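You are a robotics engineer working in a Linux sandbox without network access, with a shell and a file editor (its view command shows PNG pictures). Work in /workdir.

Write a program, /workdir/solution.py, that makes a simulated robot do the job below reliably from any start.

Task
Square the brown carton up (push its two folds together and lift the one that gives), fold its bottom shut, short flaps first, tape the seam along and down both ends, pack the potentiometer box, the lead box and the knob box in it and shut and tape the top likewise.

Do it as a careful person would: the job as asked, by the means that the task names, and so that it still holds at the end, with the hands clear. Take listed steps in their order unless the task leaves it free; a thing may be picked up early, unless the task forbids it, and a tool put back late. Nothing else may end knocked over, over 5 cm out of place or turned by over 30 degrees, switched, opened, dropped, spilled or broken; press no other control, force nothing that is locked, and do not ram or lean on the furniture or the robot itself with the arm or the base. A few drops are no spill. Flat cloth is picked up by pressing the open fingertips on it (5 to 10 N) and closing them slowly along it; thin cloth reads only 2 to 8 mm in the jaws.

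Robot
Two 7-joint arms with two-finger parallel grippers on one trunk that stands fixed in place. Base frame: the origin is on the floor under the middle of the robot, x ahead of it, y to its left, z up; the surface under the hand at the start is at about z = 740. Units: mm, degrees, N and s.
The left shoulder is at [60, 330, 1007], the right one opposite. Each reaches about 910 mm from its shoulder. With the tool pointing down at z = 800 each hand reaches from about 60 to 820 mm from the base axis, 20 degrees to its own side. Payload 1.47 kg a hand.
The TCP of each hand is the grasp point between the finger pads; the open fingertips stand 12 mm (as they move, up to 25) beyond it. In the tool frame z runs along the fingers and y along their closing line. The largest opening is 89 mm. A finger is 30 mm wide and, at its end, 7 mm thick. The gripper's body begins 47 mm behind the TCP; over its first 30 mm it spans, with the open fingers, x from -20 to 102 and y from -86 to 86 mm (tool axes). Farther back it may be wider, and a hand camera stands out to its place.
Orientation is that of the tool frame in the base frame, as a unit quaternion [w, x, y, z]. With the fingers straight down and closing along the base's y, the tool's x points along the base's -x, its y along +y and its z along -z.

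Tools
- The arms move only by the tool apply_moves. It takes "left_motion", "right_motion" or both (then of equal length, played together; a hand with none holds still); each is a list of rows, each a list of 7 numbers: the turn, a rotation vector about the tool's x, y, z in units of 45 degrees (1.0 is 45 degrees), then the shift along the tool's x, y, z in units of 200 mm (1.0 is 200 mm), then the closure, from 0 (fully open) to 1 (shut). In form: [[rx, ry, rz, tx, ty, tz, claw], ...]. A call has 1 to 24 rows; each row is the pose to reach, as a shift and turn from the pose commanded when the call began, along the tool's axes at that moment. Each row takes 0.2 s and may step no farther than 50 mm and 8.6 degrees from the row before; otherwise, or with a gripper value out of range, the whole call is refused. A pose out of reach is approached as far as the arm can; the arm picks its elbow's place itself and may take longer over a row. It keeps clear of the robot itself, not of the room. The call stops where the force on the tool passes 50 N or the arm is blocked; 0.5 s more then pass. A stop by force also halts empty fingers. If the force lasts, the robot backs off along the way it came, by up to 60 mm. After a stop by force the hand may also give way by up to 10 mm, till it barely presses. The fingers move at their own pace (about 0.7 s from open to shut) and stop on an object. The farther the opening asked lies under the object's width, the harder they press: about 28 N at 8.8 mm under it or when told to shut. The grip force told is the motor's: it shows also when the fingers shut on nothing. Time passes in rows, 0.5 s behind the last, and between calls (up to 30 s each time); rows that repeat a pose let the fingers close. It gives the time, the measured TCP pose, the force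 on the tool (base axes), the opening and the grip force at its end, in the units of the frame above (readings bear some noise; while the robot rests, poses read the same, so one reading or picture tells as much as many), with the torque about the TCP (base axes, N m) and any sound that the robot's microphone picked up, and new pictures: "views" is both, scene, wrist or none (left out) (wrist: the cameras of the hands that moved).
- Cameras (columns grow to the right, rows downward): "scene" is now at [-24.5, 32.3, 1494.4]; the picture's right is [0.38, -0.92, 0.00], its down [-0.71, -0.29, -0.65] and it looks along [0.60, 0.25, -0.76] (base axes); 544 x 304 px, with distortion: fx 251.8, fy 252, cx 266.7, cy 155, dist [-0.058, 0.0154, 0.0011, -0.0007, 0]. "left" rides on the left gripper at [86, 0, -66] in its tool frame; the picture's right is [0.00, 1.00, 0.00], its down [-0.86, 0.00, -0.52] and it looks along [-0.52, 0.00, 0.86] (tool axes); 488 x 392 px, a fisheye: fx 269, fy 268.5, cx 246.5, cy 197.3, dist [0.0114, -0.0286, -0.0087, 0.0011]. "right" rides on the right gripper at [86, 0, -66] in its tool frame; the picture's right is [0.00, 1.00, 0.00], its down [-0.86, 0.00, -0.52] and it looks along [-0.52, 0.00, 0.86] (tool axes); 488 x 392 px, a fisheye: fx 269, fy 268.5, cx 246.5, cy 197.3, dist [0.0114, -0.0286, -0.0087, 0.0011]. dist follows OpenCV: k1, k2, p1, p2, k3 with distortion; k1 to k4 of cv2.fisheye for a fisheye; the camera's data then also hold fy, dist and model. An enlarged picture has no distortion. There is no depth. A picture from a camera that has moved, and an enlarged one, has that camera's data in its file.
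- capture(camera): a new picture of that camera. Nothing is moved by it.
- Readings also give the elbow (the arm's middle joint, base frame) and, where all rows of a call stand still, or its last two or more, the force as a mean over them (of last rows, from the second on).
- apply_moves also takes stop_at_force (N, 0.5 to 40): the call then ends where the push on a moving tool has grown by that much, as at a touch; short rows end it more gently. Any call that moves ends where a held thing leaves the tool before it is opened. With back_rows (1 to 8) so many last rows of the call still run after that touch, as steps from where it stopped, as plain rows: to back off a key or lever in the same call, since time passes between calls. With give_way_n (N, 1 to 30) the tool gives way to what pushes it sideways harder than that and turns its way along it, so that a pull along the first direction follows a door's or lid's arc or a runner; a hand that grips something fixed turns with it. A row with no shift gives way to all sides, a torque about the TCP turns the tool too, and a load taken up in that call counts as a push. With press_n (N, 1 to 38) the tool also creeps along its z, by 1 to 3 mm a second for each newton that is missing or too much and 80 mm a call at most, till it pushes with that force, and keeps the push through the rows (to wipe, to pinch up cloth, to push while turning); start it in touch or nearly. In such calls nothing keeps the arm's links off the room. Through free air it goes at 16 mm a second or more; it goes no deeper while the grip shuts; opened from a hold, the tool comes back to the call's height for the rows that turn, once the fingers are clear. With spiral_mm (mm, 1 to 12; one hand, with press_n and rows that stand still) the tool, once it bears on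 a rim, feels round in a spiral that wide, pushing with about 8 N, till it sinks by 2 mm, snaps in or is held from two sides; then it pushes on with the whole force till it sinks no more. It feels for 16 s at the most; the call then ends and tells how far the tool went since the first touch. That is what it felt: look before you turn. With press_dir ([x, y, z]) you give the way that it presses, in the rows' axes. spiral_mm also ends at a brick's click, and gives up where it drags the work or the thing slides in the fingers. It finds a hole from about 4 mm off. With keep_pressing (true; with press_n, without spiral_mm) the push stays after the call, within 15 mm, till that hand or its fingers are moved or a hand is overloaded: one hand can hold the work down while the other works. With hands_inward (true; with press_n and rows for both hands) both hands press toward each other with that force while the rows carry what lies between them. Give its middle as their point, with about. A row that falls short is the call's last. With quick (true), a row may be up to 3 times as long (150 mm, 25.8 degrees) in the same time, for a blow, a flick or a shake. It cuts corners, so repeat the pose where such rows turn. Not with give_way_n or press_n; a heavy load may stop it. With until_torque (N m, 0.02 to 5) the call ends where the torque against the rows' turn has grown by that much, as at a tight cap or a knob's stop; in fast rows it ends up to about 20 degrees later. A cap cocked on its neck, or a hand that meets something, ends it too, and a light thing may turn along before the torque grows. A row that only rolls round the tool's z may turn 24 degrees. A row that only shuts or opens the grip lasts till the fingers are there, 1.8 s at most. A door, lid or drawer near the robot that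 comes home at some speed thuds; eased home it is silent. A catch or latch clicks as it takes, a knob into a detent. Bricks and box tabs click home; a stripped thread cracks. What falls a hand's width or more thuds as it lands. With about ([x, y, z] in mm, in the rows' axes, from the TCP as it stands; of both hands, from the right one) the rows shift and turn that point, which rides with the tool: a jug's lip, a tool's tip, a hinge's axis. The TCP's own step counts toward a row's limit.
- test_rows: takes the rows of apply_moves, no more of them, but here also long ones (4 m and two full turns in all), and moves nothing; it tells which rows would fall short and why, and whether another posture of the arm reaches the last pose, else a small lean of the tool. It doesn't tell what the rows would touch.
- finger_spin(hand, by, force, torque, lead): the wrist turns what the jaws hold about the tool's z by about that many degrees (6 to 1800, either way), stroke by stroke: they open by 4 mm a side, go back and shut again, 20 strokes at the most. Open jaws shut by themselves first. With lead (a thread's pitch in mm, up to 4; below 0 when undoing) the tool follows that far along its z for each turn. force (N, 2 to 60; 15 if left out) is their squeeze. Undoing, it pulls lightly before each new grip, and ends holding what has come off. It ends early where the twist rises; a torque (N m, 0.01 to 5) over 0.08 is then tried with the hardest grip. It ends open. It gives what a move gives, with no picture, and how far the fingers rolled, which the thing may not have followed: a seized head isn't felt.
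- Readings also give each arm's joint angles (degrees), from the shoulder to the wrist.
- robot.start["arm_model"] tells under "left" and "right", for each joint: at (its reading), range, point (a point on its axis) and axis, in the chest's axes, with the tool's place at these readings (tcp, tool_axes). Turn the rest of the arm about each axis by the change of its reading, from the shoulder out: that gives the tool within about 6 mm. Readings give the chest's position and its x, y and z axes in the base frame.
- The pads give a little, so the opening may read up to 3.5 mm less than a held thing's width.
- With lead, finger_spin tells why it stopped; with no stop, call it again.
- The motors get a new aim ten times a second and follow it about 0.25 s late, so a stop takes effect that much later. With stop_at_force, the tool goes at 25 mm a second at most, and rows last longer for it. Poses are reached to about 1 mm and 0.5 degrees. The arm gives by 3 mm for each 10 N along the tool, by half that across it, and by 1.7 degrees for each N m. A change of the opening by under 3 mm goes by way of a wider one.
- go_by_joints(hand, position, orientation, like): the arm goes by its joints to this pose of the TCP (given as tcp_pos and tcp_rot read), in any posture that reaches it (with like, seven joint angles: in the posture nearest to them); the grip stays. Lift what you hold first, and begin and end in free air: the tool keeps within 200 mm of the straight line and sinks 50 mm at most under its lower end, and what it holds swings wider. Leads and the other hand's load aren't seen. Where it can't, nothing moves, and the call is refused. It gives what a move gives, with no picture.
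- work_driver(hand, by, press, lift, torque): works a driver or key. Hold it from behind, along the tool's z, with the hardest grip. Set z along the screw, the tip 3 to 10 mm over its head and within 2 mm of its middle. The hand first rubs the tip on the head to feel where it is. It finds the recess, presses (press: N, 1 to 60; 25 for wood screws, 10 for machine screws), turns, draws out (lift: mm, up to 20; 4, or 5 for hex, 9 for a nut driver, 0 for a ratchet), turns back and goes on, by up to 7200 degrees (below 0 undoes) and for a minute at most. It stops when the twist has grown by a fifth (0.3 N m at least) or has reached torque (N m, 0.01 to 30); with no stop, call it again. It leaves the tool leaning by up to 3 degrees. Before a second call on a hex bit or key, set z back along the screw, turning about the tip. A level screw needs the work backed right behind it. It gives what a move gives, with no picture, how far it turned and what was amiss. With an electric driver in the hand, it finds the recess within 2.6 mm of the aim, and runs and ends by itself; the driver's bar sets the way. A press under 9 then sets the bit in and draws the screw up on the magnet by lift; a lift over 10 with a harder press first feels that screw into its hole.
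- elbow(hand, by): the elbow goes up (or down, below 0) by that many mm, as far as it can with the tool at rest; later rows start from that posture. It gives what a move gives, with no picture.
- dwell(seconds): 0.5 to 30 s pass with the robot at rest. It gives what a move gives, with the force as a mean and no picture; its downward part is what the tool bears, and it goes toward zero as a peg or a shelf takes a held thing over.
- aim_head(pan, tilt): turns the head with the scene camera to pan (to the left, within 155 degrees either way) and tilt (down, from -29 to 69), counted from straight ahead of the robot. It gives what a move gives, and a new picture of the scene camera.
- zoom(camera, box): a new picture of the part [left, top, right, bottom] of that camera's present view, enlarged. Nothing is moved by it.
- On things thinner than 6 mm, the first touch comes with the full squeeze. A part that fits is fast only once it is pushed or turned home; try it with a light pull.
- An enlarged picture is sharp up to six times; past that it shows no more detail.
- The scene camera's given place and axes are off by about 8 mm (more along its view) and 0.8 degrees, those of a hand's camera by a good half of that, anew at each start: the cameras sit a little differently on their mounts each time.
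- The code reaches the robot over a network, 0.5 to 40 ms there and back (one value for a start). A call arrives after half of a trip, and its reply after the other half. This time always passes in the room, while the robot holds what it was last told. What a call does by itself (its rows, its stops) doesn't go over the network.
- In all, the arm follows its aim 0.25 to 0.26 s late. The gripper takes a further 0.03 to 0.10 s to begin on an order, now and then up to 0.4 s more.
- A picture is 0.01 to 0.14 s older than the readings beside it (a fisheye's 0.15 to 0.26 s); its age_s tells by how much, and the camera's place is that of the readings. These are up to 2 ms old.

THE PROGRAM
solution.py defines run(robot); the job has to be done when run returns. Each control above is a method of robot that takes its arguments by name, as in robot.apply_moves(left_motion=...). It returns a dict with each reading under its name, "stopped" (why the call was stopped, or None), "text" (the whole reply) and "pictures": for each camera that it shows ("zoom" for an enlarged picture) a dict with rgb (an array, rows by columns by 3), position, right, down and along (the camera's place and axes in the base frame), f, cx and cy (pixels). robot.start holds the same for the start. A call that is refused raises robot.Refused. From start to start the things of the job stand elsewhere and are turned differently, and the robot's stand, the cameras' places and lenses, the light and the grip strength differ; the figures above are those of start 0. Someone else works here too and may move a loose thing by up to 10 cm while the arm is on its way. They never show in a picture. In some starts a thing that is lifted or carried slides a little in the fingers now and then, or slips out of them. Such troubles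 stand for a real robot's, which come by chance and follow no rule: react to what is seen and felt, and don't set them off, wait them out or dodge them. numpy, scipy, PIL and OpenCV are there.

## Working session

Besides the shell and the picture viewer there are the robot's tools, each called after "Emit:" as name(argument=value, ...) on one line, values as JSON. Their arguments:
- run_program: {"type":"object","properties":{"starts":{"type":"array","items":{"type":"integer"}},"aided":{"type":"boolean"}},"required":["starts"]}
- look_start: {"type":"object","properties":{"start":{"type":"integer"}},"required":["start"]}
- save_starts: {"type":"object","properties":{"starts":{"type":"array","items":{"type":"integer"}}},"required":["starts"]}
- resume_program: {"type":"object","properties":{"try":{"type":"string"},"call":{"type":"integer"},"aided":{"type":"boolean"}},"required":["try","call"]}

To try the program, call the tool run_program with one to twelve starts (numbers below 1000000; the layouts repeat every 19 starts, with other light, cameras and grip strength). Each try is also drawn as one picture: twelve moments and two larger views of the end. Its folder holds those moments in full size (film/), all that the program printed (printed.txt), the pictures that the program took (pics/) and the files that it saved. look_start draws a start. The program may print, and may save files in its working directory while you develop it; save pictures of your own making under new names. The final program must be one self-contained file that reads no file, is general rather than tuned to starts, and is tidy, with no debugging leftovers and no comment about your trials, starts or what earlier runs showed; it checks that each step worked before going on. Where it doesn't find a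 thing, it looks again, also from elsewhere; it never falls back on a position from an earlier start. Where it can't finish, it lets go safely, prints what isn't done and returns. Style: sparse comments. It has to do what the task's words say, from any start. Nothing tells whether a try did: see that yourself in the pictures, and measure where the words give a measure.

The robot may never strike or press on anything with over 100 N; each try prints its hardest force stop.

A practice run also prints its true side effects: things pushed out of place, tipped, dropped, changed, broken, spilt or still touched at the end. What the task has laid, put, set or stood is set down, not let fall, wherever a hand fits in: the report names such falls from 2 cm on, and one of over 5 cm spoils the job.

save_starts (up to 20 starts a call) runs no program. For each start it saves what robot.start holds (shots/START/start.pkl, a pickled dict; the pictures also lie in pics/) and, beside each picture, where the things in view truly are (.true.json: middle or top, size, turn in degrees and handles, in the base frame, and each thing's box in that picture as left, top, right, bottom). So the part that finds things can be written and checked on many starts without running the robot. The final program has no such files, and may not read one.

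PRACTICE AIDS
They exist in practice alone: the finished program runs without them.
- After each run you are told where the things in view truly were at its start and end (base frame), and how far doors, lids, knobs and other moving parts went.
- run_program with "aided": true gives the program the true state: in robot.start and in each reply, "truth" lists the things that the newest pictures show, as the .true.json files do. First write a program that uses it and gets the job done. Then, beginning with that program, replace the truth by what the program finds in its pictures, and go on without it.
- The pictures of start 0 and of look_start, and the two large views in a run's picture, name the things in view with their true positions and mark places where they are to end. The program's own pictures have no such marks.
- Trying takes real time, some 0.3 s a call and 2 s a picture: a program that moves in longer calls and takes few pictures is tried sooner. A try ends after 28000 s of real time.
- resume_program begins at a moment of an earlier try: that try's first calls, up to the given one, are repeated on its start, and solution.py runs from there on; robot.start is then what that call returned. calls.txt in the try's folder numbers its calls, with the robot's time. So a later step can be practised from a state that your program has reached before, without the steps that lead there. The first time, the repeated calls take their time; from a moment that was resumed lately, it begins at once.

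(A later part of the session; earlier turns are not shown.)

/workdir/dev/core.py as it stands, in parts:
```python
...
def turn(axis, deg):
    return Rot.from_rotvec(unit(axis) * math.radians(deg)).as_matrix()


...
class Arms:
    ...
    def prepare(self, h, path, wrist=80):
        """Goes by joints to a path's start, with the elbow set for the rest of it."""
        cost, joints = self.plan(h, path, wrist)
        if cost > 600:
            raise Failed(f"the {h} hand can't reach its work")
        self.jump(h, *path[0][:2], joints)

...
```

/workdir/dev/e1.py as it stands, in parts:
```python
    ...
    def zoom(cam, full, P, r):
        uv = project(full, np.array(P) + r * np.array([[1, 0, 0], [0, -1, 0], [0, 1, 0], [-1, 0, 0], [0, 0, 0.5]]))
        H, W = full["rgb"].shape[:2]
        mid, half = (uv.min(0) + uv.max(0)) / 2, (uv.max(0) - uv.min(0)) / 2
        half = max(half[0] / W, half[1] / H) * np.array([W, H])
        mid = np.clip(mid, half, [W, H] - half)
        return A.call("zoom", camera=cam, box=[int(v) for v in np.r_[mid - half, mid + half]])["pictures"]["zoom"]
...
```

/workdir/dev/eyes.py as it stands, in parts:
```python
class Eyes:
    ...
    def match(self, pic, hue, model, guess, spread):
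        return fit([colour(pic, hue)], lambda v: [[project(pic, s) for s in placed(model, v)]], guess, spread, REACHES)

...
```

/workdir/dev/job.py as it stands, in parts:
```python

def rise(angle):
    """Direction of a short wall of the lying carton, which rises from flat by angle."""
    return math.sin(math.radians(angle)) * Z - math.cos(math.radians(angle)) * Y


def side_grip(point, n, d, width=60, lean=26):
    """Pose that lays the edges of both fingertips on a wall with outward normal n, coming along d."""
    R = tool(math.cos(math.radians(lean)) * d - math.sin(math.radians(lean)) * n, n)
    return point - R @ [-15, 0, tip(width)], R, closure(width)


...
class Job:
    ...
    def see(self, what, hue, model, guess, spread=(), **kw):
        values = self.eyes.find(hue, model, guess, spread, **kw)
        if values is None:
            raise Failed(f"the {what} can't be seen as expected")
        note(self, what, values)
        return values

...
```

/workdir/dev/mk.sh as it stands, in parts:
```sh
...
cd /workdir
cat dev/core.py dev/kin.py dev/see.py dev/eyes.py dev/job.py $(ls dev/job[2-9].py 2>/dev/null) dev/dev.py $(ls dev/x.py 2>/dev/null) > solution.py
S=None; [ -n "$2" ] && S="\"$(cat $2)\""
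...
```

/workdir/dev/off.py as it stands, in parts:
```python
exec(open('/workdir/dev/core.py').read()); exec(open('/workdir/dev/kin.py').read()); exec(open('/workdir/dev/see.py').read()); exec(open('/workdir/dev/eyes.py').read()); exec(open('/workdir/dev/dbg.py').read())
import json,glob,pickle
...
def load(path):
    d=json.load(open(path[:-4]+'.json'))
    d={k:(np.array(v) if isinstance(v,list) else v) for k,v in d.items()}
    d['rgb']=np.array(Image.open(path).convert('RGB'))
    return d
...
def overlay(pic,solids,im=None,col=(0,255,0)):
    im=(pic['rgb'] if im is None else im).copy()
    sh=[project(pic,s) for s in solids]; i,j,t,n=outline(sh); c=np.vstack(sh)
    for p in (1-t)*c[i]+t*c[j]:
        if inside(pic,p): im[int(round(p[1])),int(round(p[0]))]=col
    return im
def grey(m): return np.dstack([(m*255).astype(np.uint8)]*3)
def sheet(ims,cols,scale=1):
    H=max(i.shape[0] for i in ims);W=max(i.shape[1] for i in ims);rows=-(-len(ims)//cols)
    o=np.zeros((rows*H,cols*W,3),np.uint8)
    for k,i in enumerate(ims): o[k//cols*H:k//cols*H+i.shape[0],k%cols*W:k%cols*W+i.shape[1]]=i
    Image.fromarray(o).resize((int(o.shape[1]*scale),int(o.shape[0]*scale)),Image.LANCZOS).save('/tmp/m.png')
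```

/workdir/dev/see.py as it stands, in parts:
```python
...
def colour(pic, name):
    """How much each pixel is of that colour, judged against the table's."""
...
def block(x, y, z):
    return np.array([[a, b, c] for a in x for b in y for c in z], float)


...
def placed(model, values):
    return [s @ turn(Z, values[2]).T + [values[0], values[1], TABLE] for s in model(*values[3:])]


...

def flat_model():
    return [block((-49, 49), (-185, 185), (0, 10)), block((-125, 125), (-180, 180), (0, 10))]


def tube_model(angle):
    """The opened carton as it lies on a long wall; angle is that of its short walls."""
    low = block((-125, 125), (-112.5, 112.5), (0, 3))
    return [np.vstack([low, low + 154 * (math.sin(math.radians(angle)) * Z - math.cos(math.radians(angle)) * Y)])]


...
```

View /tmp/m.png

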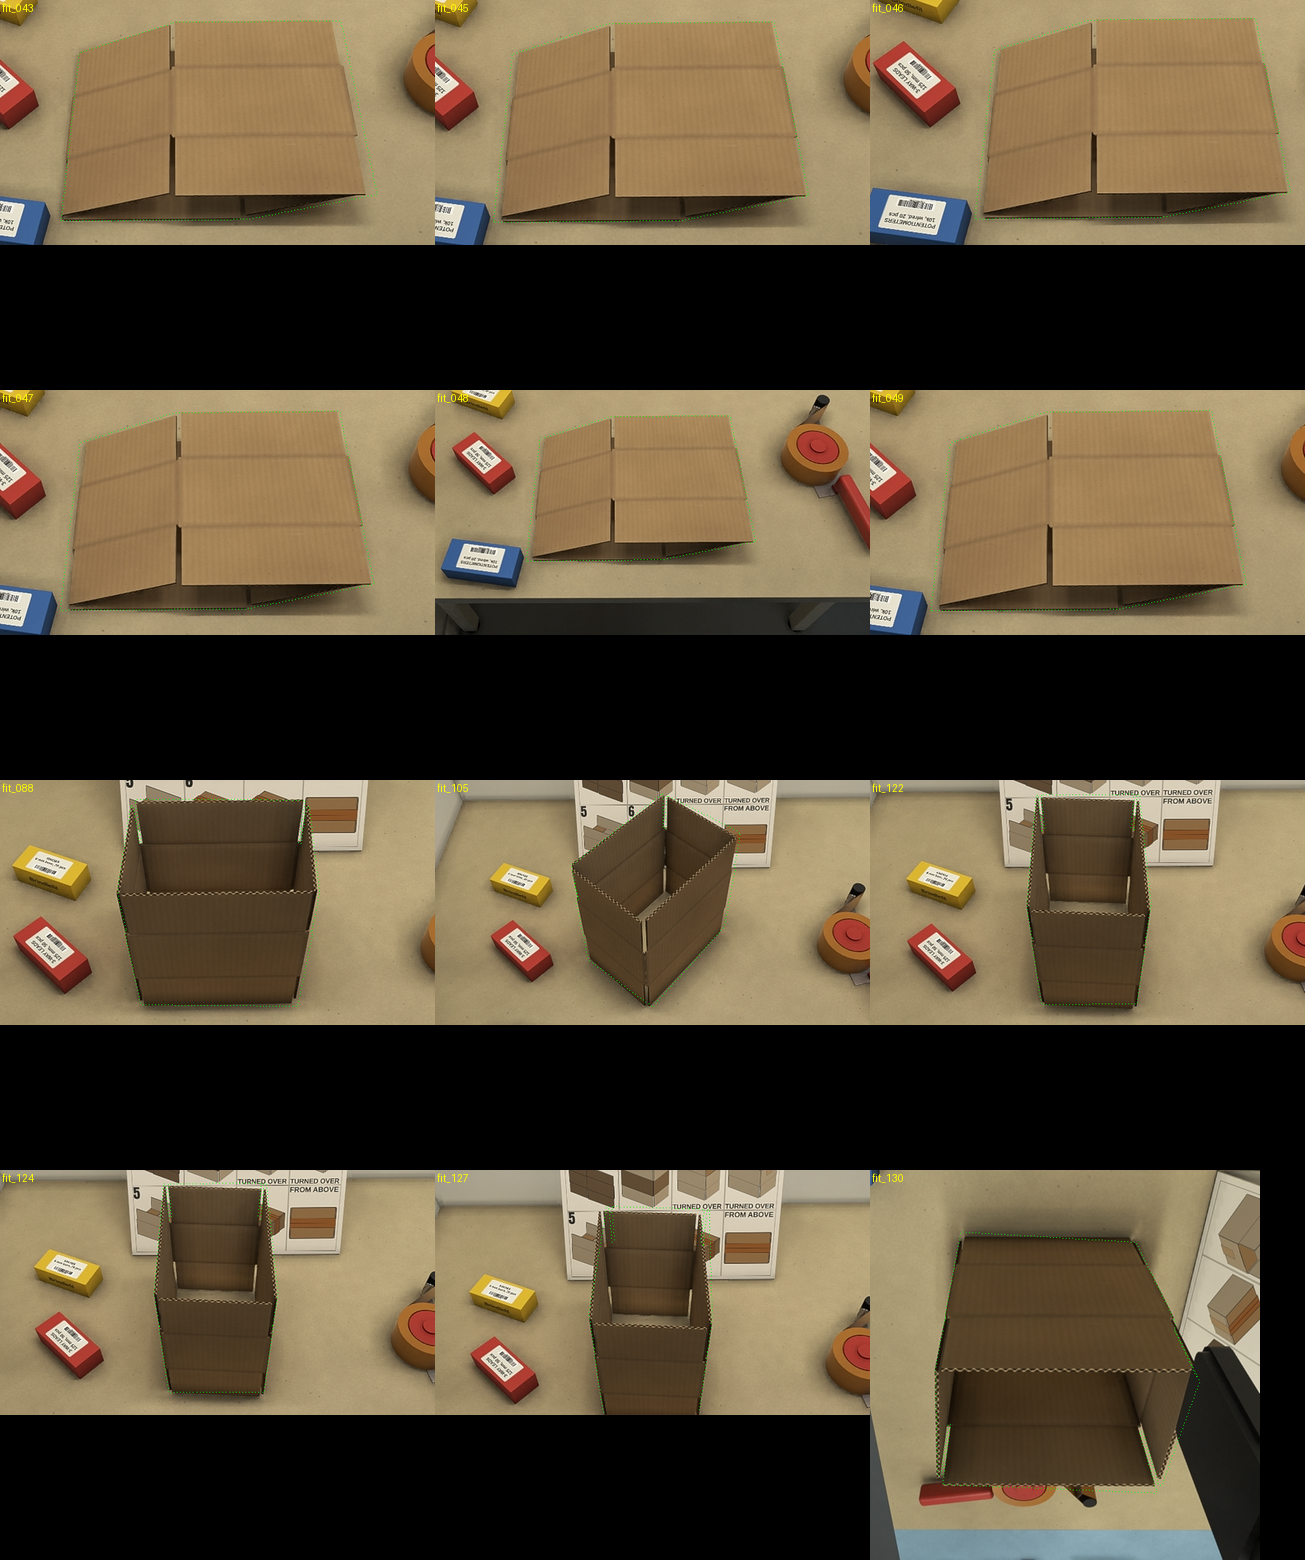

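```bash
cd /workdir; ls runs/044_start3/pics | head -80 | tr '\n' ' '; cat >> dev/off.py <<'EOF'
import base64,zlib
def eyes_of(run,name='end'):
    d=pickle.loads(zlib.decompress(base64.b64decode(open('/workdir/runs/%s/state_%s.txt'%(run,name)).read())))
    E=Eyes(None); E.__dict__.update(d['eyes']); return E
def shot(run,n,E,camera='scene'):
    f=[f for f in sorted(glob.glob('/workdir/runs/%s/pics/%03d_*.png'%(run,n)))][0]
    return E.prepare(camera,load(f))
EOF
cat runs/044_start3/pics/*zoom*.json | head -30
```

```text
000_left.json 000_left.png 000_right.json 000_right.png 000_scene.json 000_scene.png 008_scene.json 008_scene.png 009_scene.json 009_scene.png 010_left.json 010_left.png 011_right.json 011_right.png 016_zoom.json 016_zoom.png 017_zoom.json 017_zoom.png 019_zoom.json 019_zoom.png 020_zoom.json 020_zoom.png 023_left.json 023_left.png 024_right.json 024_right.png 028_scene.json 028_scene.png 029_zoom.json 029_zoom.png 030_scene.json 030_scene.png 031_zoom.json 031_zoom.png 032_scene.json 032_scene.png 033_scene.json 033_scene.png 038_zoom.json 038_zoom.png 051_zoom.json 051_zoom.png 052_scene.json 052_scene.png 053_zoom.json 053_zoom.png 054_zoom.json 054_zoom.png 055_zoom.json 055_zoom.png 056_zoom.json 056_zoom.png 057_zoom.json 057_zoom.png 058_left.json 058_left.png 059_left.json 059_left.png 060_zoom.json 060_zoom.png 065_zoom.json 065_zoom.png 066_left.json 066_left.png 067_zoom.json 067_zoom.png 086_zoom.json 086_zoom.png 091_zoom.json 091_zoom.png 106_zoom.json 106_zoom.png 107_scene.json 107_scene.png 108_zoom.json 108_zoom.png 112_zoom.json 112_zoom.png 125_zoom.json 125_zoom.png {"position": [-20.3, -0.0, 1491.3], "right": [0.0003, -1.0, 0.0], "down": [-0.7875, -0.0002, -0.6164], "along": [0.6164, 0.0002, -0.7875], "f": 1330.2, "cx": 498.3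, "cy": 136.5, "age_s": 0.027}{"position": [-20.3, -0.0, 1491.3], "right": [0.0003, -1.0, 0.0], "down": [-0.7875, -0.0002, -0.6164], "along": [0.6164, 0.0002, -0.7875], "f": 1285.9, "cx": -158.3, "cy": 98.3, "age_s": 0.044}{"position": [-20.4, -0.0, 1491.3], "right": [0.0003, -1.0, 0.0], "down": [-0.7875, -0.0003, -0.6163], "along": [0.6163, 0.0002, -0.7875], "f": 1143.8, "cx": 402.9, "cy": 207.0, "age_s": 0.043}{"position": [-20.4, -0.0, 1491.3], "right": [0.0003, -1.0, 0.0], "down": [-0.7875, -0.0003, -0.6164], "along": [0.6164, 0.0002, -0.7875], "f": 1108.1, "cx": 142.2, "cy": 170.1, "age_s": 0.05}{"position": [-20.3, -0.0, 1491.3], "right": [0.0003, -1.0, 0.0], "down": [-0.7875, -0.0002, -0.6163], "along": [0.6163, 0.0002, -0.7875], "f": 923.2, "cx": 218.4, "cy": 8.9, "age_s": 0.052}{"position": [-20.3, -0.0, 1491.3], "right": [0.0003, -1.0, 0.0], "down": [-0.7875, -0.0002, -0.6164], "along": [0.6164, 0.0002, -0.7875], "f": 893.5, "cx": -146.6, "cy": 31.4, "age_s": 0.026}{"position": [-20.3, 0.1, 1491.3], "right": [0.0003, -1.0, 0.0], "down": [-0.7875, -0.0002, -0.6163], "along": [0.6163, 0.0002, -0.7875], "f": 917.2, "cx": 213.7, "cy": 8.1, "age_s": 0.022}{"position": [-20.3, -0.0, 1491.3], "right": [0.0003, -1.0, 0.0], "down": [-0.7875, -0.0003, -0.6163], "along": [0.6163, 0.0002, -0.7875], "f": 813.5, "cx": 220.1, "cy": 41.1, "age_s": 0.046}{"position": [-20.4, -0.0, 1491.3], "right": [0.0003, -1.0, 0.0], "down": [-0.7874, -0.0003, -0.6164], "along": [0.6164, 0.0002, -0.7874], "f": 813.9, "cx": 226.1, "cy": 42.6, "age_s": 0.053}{"position": [-20.4, -0.0, 1491.3], "right": [0.0003, -1.0, 0.0], "down": [-0.7875, -0.0002, -0.6164], "along": [0.6164, 0.0002, -0.7875], "f": 813.9, "cx": 284.5, "cy": 38.3, "age_s": 0.047}{"position": [-20.3, -0.0, 1491.3], "right": [0.0003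, -1.0, 0.0], "down": [-0.7875, -0.0002, -0.6163], "along": [0.6163, 0.0002, -0.7875], "f": 809.3, "cx": 228.0, "cy": 41.7, "age_s": 0.05}{"position": [-20.3, -0.0, 1491.3], "right": [0.0003, -1.0, 0.0], "down": [-0.7875, -0.0003, -0.6164], "along": [0.6164, 0.0002, -0.7875], "f": 591.3, "cx": 225.4, "cy": 43.0, "age_s": 0.044}{"position": [-20.4, -0.0, 1491.3], "right": [0.0003, -1.0, 0.0], "down": [-0.7875, -0.0002, -0.6164], "along": [0.6164, 0.0002, -0.7875], "f": 813.9, "cx": 229.3, "cy": 41.0, "age_s": 0.048}{"position": [449.5, 357.1, 1285.9], "right": [1.0, 0.0015, 0.0035], "down": [-0.0004, -0.8557, 0.5175], "along": [0.0038, -0.5175, -0.8557], "f": 614.3, "cx": 295.9, "cy": 209.6, "age_s": 0.165}{"position": [-20.2, -0.0, 1491.3], "right": [0.0003, -1.0, 0.0], "down": [-0.7876, -0.0003, -0.6162], "along": [0.6162, 0.0002, -0.7876], "f": 831.8, "cx": 218.9, "cy": 29.1, "age_s": 0.034}{"position": [417.2, 278.3, 845.5], "right": [0.9997, -0.0219, -0.0046], "down": [-0.0121, -0.7041, 0.71], "along": [-0.0189, -0.7097, -0.7042], "f": 188.7, "cx": 239.9, "cy": 181.6, "age_s": 0.171}{"position": [-20.5, -0.0, 1491.3], "right": [0.0003, -1.0, 0.0], "down": [-0.7874, -0.0002, -0.6164], "along": [0.6164, 0.0002, -0.7874], "f": 681.4, "cx": 215.0, "cy": 78.0, "age_s": 0.05}{"position": [-20.2, -0.0, 1491.3], "right": [0.0004, -1.0, 0.0], "down": [-0.7875, -0.0003, -0.6163], "along": [0.6163, 0.0002, -0.7875], "f": 692.2, "cx": 231.3, "cy": 82.1, "age_s": 0.037}{"position": [-20.4, -0.0, 1491.3], "right": [0.0003, -1.0, 0.0], "down": [-0.7875, -0.0002, -0.6164], "along": [0.6164, 0.0002, -0.7875], "f": 732.8, "cx": 269.6, "cy": 159.1, "age_s": 0.034}{"position": [-20.3, -0.0, 1491.3], "right": [0.0003, -1.0, 0.0], "down": [-0.7875, -0.0002, -0.6164], "along": [0.6164, 0.0002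, -0.7875], "f": 732.8, "cx": 274.9, "cy": 163.3, "age_s": 0.048}{"position": [-20.4, -0.0, 1491.3], "right": [0.0003, -1.0, 0.0], "down": [-0.7875, -0.0002, -0.6164], "along": [0.6164, 0.0002, -0.7875], "f": 732.8, "cx": 269.6, "cy": 159.1, "age_s": 0.024}{"position": [-20.3, -0.0, 1491.3], "right": [0.0003, -1.0, 0.0], "down": [-0.7875, -0.0002, -0.6164], "along": [0.6164, 0.0002, -0.7875], "f": 587.0, "cx": 272.1, "cy": 166.0, "age_s": 0.02}{"position": [-20.4, 0.1, 1491.3], "right": [0.0003, -1.0, 0.0], "down": [-0.7875, -0.0002, -0.6164], "along": [0.6164, 0.0002, -0.7875], "f": 587.0, "cx": 272.1, "cy": 166.0, "age_s": 0.051}{"position": [-20.3, -0.0, 1491.3], "right": [0.0003, -1.0, 0.0], "down": [-0.7875, -0.0002, -0.6164], "along": [0.6164, 0.0002, -0.7875], "f": 587.0, "cx": 269.8, "cy": 167.1, "age_s": 0.037}{"position": [-20.3, -0.0, 1491.3], "right": [0.0002, -1.0, 0.0], "down": [-0.7875, -0.0002, -0.6163], "along": [0.6163, 0.0002, -0.7875], "f": 643.0, "cx": 268.4, "cy": 169.4, "age_s": 0.041}{"position": [-20.4, -0.0, 1491.3], "right": [0.0003, -1.0, 0.0], "down": [-0.7875, -0.0002, -0.6164], "along": [0.6164, 0.0002, -0.7875], "f": 640.2, "cx": 264.9, "cy": 167.0, "age_s": 0.044}{"position": [-20.3, -0.0, 1491.3], "right": [0.0003, -1.0, 0.0], "down": [-0.7875, -0.0002, -0.6163], "along": [0.6163, 0.0002, -0.7875], "f": 615.7, "cx": 263.9, "cy": 131.7, "age_s": 0.025}{"position": [-20.4, -0.0, 1491.3], "right": [0.0003, -1.0, 0.0], "down": [-0.7875, -0.0002, -0.6164], "along": [0.6164, 0.0002, -0.7875], "f": 643.0, "cx": 268.4, "cy": 173.1, "age_s": 0.028}{"position": [-20.4, -0.0, 1491.3], "right": [0.0003, -1.0, 0.0], "down": [-0.7875, -0.0002, -0.6164], "along": [0.6164, 0.0002, -0.7875], "f": 639.3, "cx": 264.9, "cy": 198.2, "age_s": 0.042}{"position":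 [449.5, 356.5, 1285.8], "right": [1.0, 0.0, 0.0023], "down": [-0.0012, -0.857, 0.5154], "along": [0.002, -0.5154, -0.857], "f": 598.4, "cx": 174.3, "cy": 133.0, "age_s": 0.17}
```

```bash
cd /workdir; ls runs/044_start3/pics/*.png | xargs -n1 basename | tail -14 | tr '\n' ' '; cat > /tmp/a.py <<'EOF'
exec(open('/workdir/dev/off.py').read())
run='044_start3'; E=eyes_of(run)
fs=sorted(glob.glob('/workdir/runs/%s/pics/*zoom.png'%run))
ims=[]
for f in fs:
    n=int(f.split('/')[-1][:3])
    if n in (51,65,86,106,125) or n>=145 and n<=148:
        pic=E.prepare('scene',load(f)); ims+=[pic['rgb'],grey(colour(pic,'brown'))]; print(n)
sheet(ims,2,1.0)
EOF
python3 /tmp/a.py
```

```text
112_zoom.png 125_zoom.png 126_scene.png 127_zoom.png 132_zoom.png 145_zoom.png 146_scene.png 147_zoom.png 148_zoom.png 149_zoom.png 150_zoom.png 151_left.png 152_left.png 153_zoom.png 51
65
86
106
125
145
147
148
```

View /tmp/m.png

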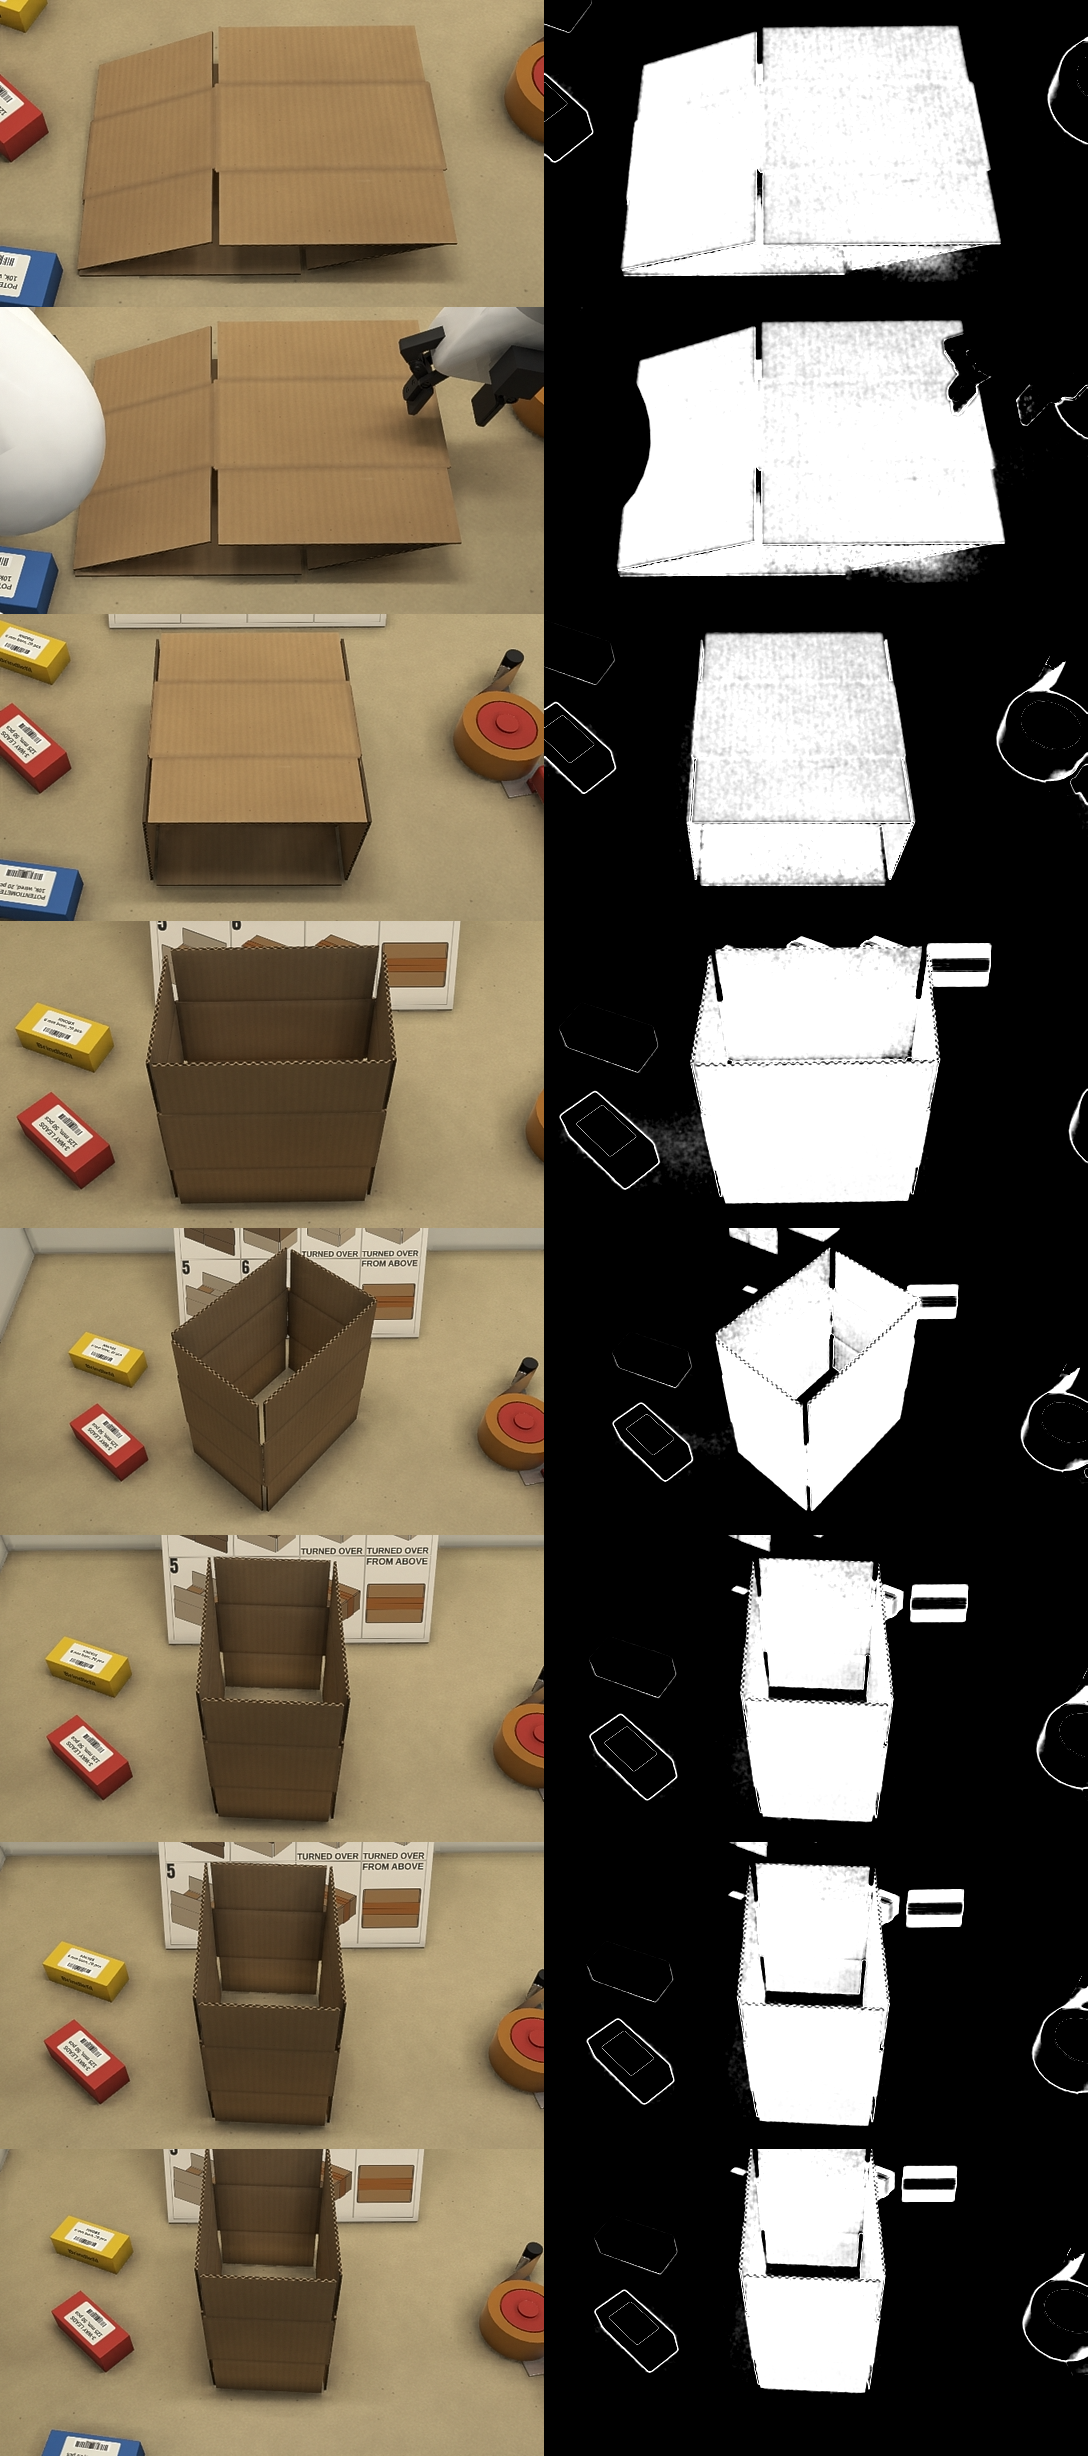

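```bash
cd /workdir; python3 - <<'EOF'
s=open('dev/see.py').read()
i=s.index('def tube_model')
s=s[:i]+'''def carton_plates(skew, upper=(0, 0, 0, 0), lower=(0, 0, 0, 0)):
    """The carton about its middle, its seam along x; the near, far, left and right flaps are folded in by these angles."""
    across, plates = turn(Z, skew) @ Y, []
    walls = (-110 * X, across, 75, 47), (110 * X, -across, 75, 47), (75 * across, X, 110, 51), (-75 * across, -X, 110, 51)
    for (middle, along, half, hinge), *angles in zip(walls, upper, lower):
        out = np.cross(Z, along)
        plates.append(block((-half - 1, half + 1), (0, 3.5), (-hinge, hinge)) @ [along, out, Z] + middle)
        for s, a in zip((1, -1), np.radians(angles)):
            up = s * math.cos(a) * Z - math.sin(a) * out
            flap = block((3 - half, half - 3), (-1.75, 1.75), (0, 75.5)) @ [along, np.cross(up, along), up]
            plates.append(flap + middle + 1.75 * out + s * hinge * Z)
    return plates


def tube_model(angle):
    """The opened carton about the long wall that it lies on; angle is that of its short walls."""
    return [p @ [Y, Z, X] + 75 * rise(angle) + 3.5 * Z for p in carton_plates(90 - angle)]


def standing_model(middle):
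    """The carton with its walls' middle at that height, by its skew and its upper flaps' angles."""
    lower = [0 if middle > 100 else 90] * 4
    return lambda skew, *upper: [p + middle * Z for p in carton_plates(skew, upper, lower)]


def lying_model():
    """The carton on a short wall, its open end towards the robot."""
    return [p @ [Z, Y, -X] + 113.5 * Z for p in carton_plates(0, lower=[90] * 4)]
'''
s=s.replace('def flat_model','''def rise(angle):
    """Direction of a short wall of the lying carton, which rises from flat by angle."""
    return math.sin(math.radians(angle)) * Z - math.cos(math.radians(angle)) * Y


def flat_model''')
open('dev/see.py','w').write(s)
s=open('dev/job.py').read()
i=s.index('def rise');j=s.index('def side_grip')
open('dev/job.py','w').write(s[:i]+s[j:])
EOF
cat > /tmp/a.py <<'EOF'
exec(open('/workdir/dev/off.py').read())
import time
run='044_start3'; E=eyes_of(run)
ims=[]
S=standing_model(126)
for n,cam,model,g,sp,true in [(51,'scene',tube_model,[418,39,0,25],[25],'416 41 0 25'),(60,'left',tube_model,[418,39,0,25],[25],''),(65,'scene',tube_model,[418,39,0,25],[5],''),(67,'left',tube_model,[418,39,0,25],[5],''),(86,'scene',tube_model,[418,-40,0,88],[25],'419 -28 0 88'),
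   (106,'scene',S,[475,5,90,0,0,0,0,0],[4,5,5,5,5],''),(112,'scene',S,[475,5,90,0,0,0,0,0],[4,5,5,5,5],''),(125,'scene',S,[500,5,-43,0,0,0,0,0],[4,5,5,5,5],'500 3.5 -41 3'),(132,'scene',S,[500,5,-43,0,0,0,0,0],[4,5,5,5,5],''),(145,'scene',S,[500,5,0,0,0,0,0,0],[4,5,5,5,5],'497.5 4.5 0 3.4'),(153,'left',S,[500,5,0,0,0,0,0,0],[4,5,5,5,5],'')]:
    pic=shot(run,n,E,cam); t=time.time()
    v,share=E.match(pic,'brown',model,np.array(g,float),np.r_[60,60,30,sp])
    print(n,np.round(v,1),'%.2f'%share,true,'%.2fs'%(time.time()-t)); ims.append(overlay(pic,placed(model,v)))
sheet(ims,3,0.85)
EOF
python3 /tmp/a.py
```

```text
Traceback (most recent call last):
  File "/tmp/a.py", line 9, in <module>
    v,share=E.match(pic,'brown',model,np.array(g,float),np.r_[60,60,30,sp])
            ~~~~~~~^^^^^^^^^^^^^^^^^^^^^^^^^^^^^^^^^^^^^^^^^^^^^^^^^^^^^^^^
  File "<string>", line 50, in match
NameError: name 'REACHES' is not defined
```

```bash
cd /workdir; python3 - <<'EOF'
s=open('dev/eyes.py').read()
s='''

REACHES = (24, 16, 10, 6, 4, 3, 3)
SURE = {"brown": 0.45, "gun": 0.45, "red": 0.6, "blue": 0.55, "yellow": 0.55}
BOXES = {"potentiometer box": "blue", "lead box": "red", "knob box": "yellow"}
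'''+s if 'REACHES = ' not in s else s
open('dev/eyes.py','w').write(s)
EOF
head -12 dev/eyes.py; python3 /tmp/a.py
```

```text
REACHES = (24, 16, 10, 6, 4, 3, 3)
SURE = {"brown": 0.45, "gun": 0.45, "red": 0.6, "blue": 0.55, "yellow": 0.55}
BOXES = {"potentiometer box": "blue", "lead box": "red", "knob box": "yellow"}


class Eyes:
    def __init__(self, arms):
        self.arms = arms
        self.error = {camera: np.zeros(6) for camera in ("scene", *HANDS)}
        self.table, self.whole = {}, {}
51 [4.174e+02 4.240e+01 3.000e-01 2.360e+01] 0.89 416 41 0 25 0.07s
60 [ 4.14e+02  4.11e+01 -2.00e-01  2.40e+01] 0.94  0.06s
65 [4.175e+02 4.200e+01 3.000e-01 2.350e+01] 0.63  0.05s
67 [ 4.157e+02  3.500e+01 -4.000e-01  2.470e+01] 0.47  0.04s
86 [ 4.20e+02 -2.79e+01 -3.00e-01  8.80e+01] 0.69 419 -28 0 88 0.06s
106 [477.    4.8  90.4  -2.8   0.9   0.8  -1.4   3.2] 0.78  0.07s
112 [476.9   4.8  90.4  -2.7   0.7   1.   -1.4   3.1] 0.79  0.07s
125 [502.3   3.7 -40.5  -3.7   0.    3.7   2.6  -1.2] 0.86 500 3.5 -41 3 0.06s
132 [ 5.021e+02  3.500e+00 -4.070e+01 -3.200e+00 -3.000e-01  3.500e+00
  2.700e+00 -7.000e-01] 0.77  0.07s
145 [ 4.981e+02  4.000e+00 -1.000e-01 -3.400e+00 -8.000e-01  3.400e+00
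  7.000e-01  1.500e+00] 0.80 497.5 4.5 0 3.4 0.08s
153 [ 4.947e+02  2.400e+00 -2.000e-01 -3.900e+00  9.000e-01  6.000e-01
 -2.800e+00  2.700e+00] 0.78  0.07s
```

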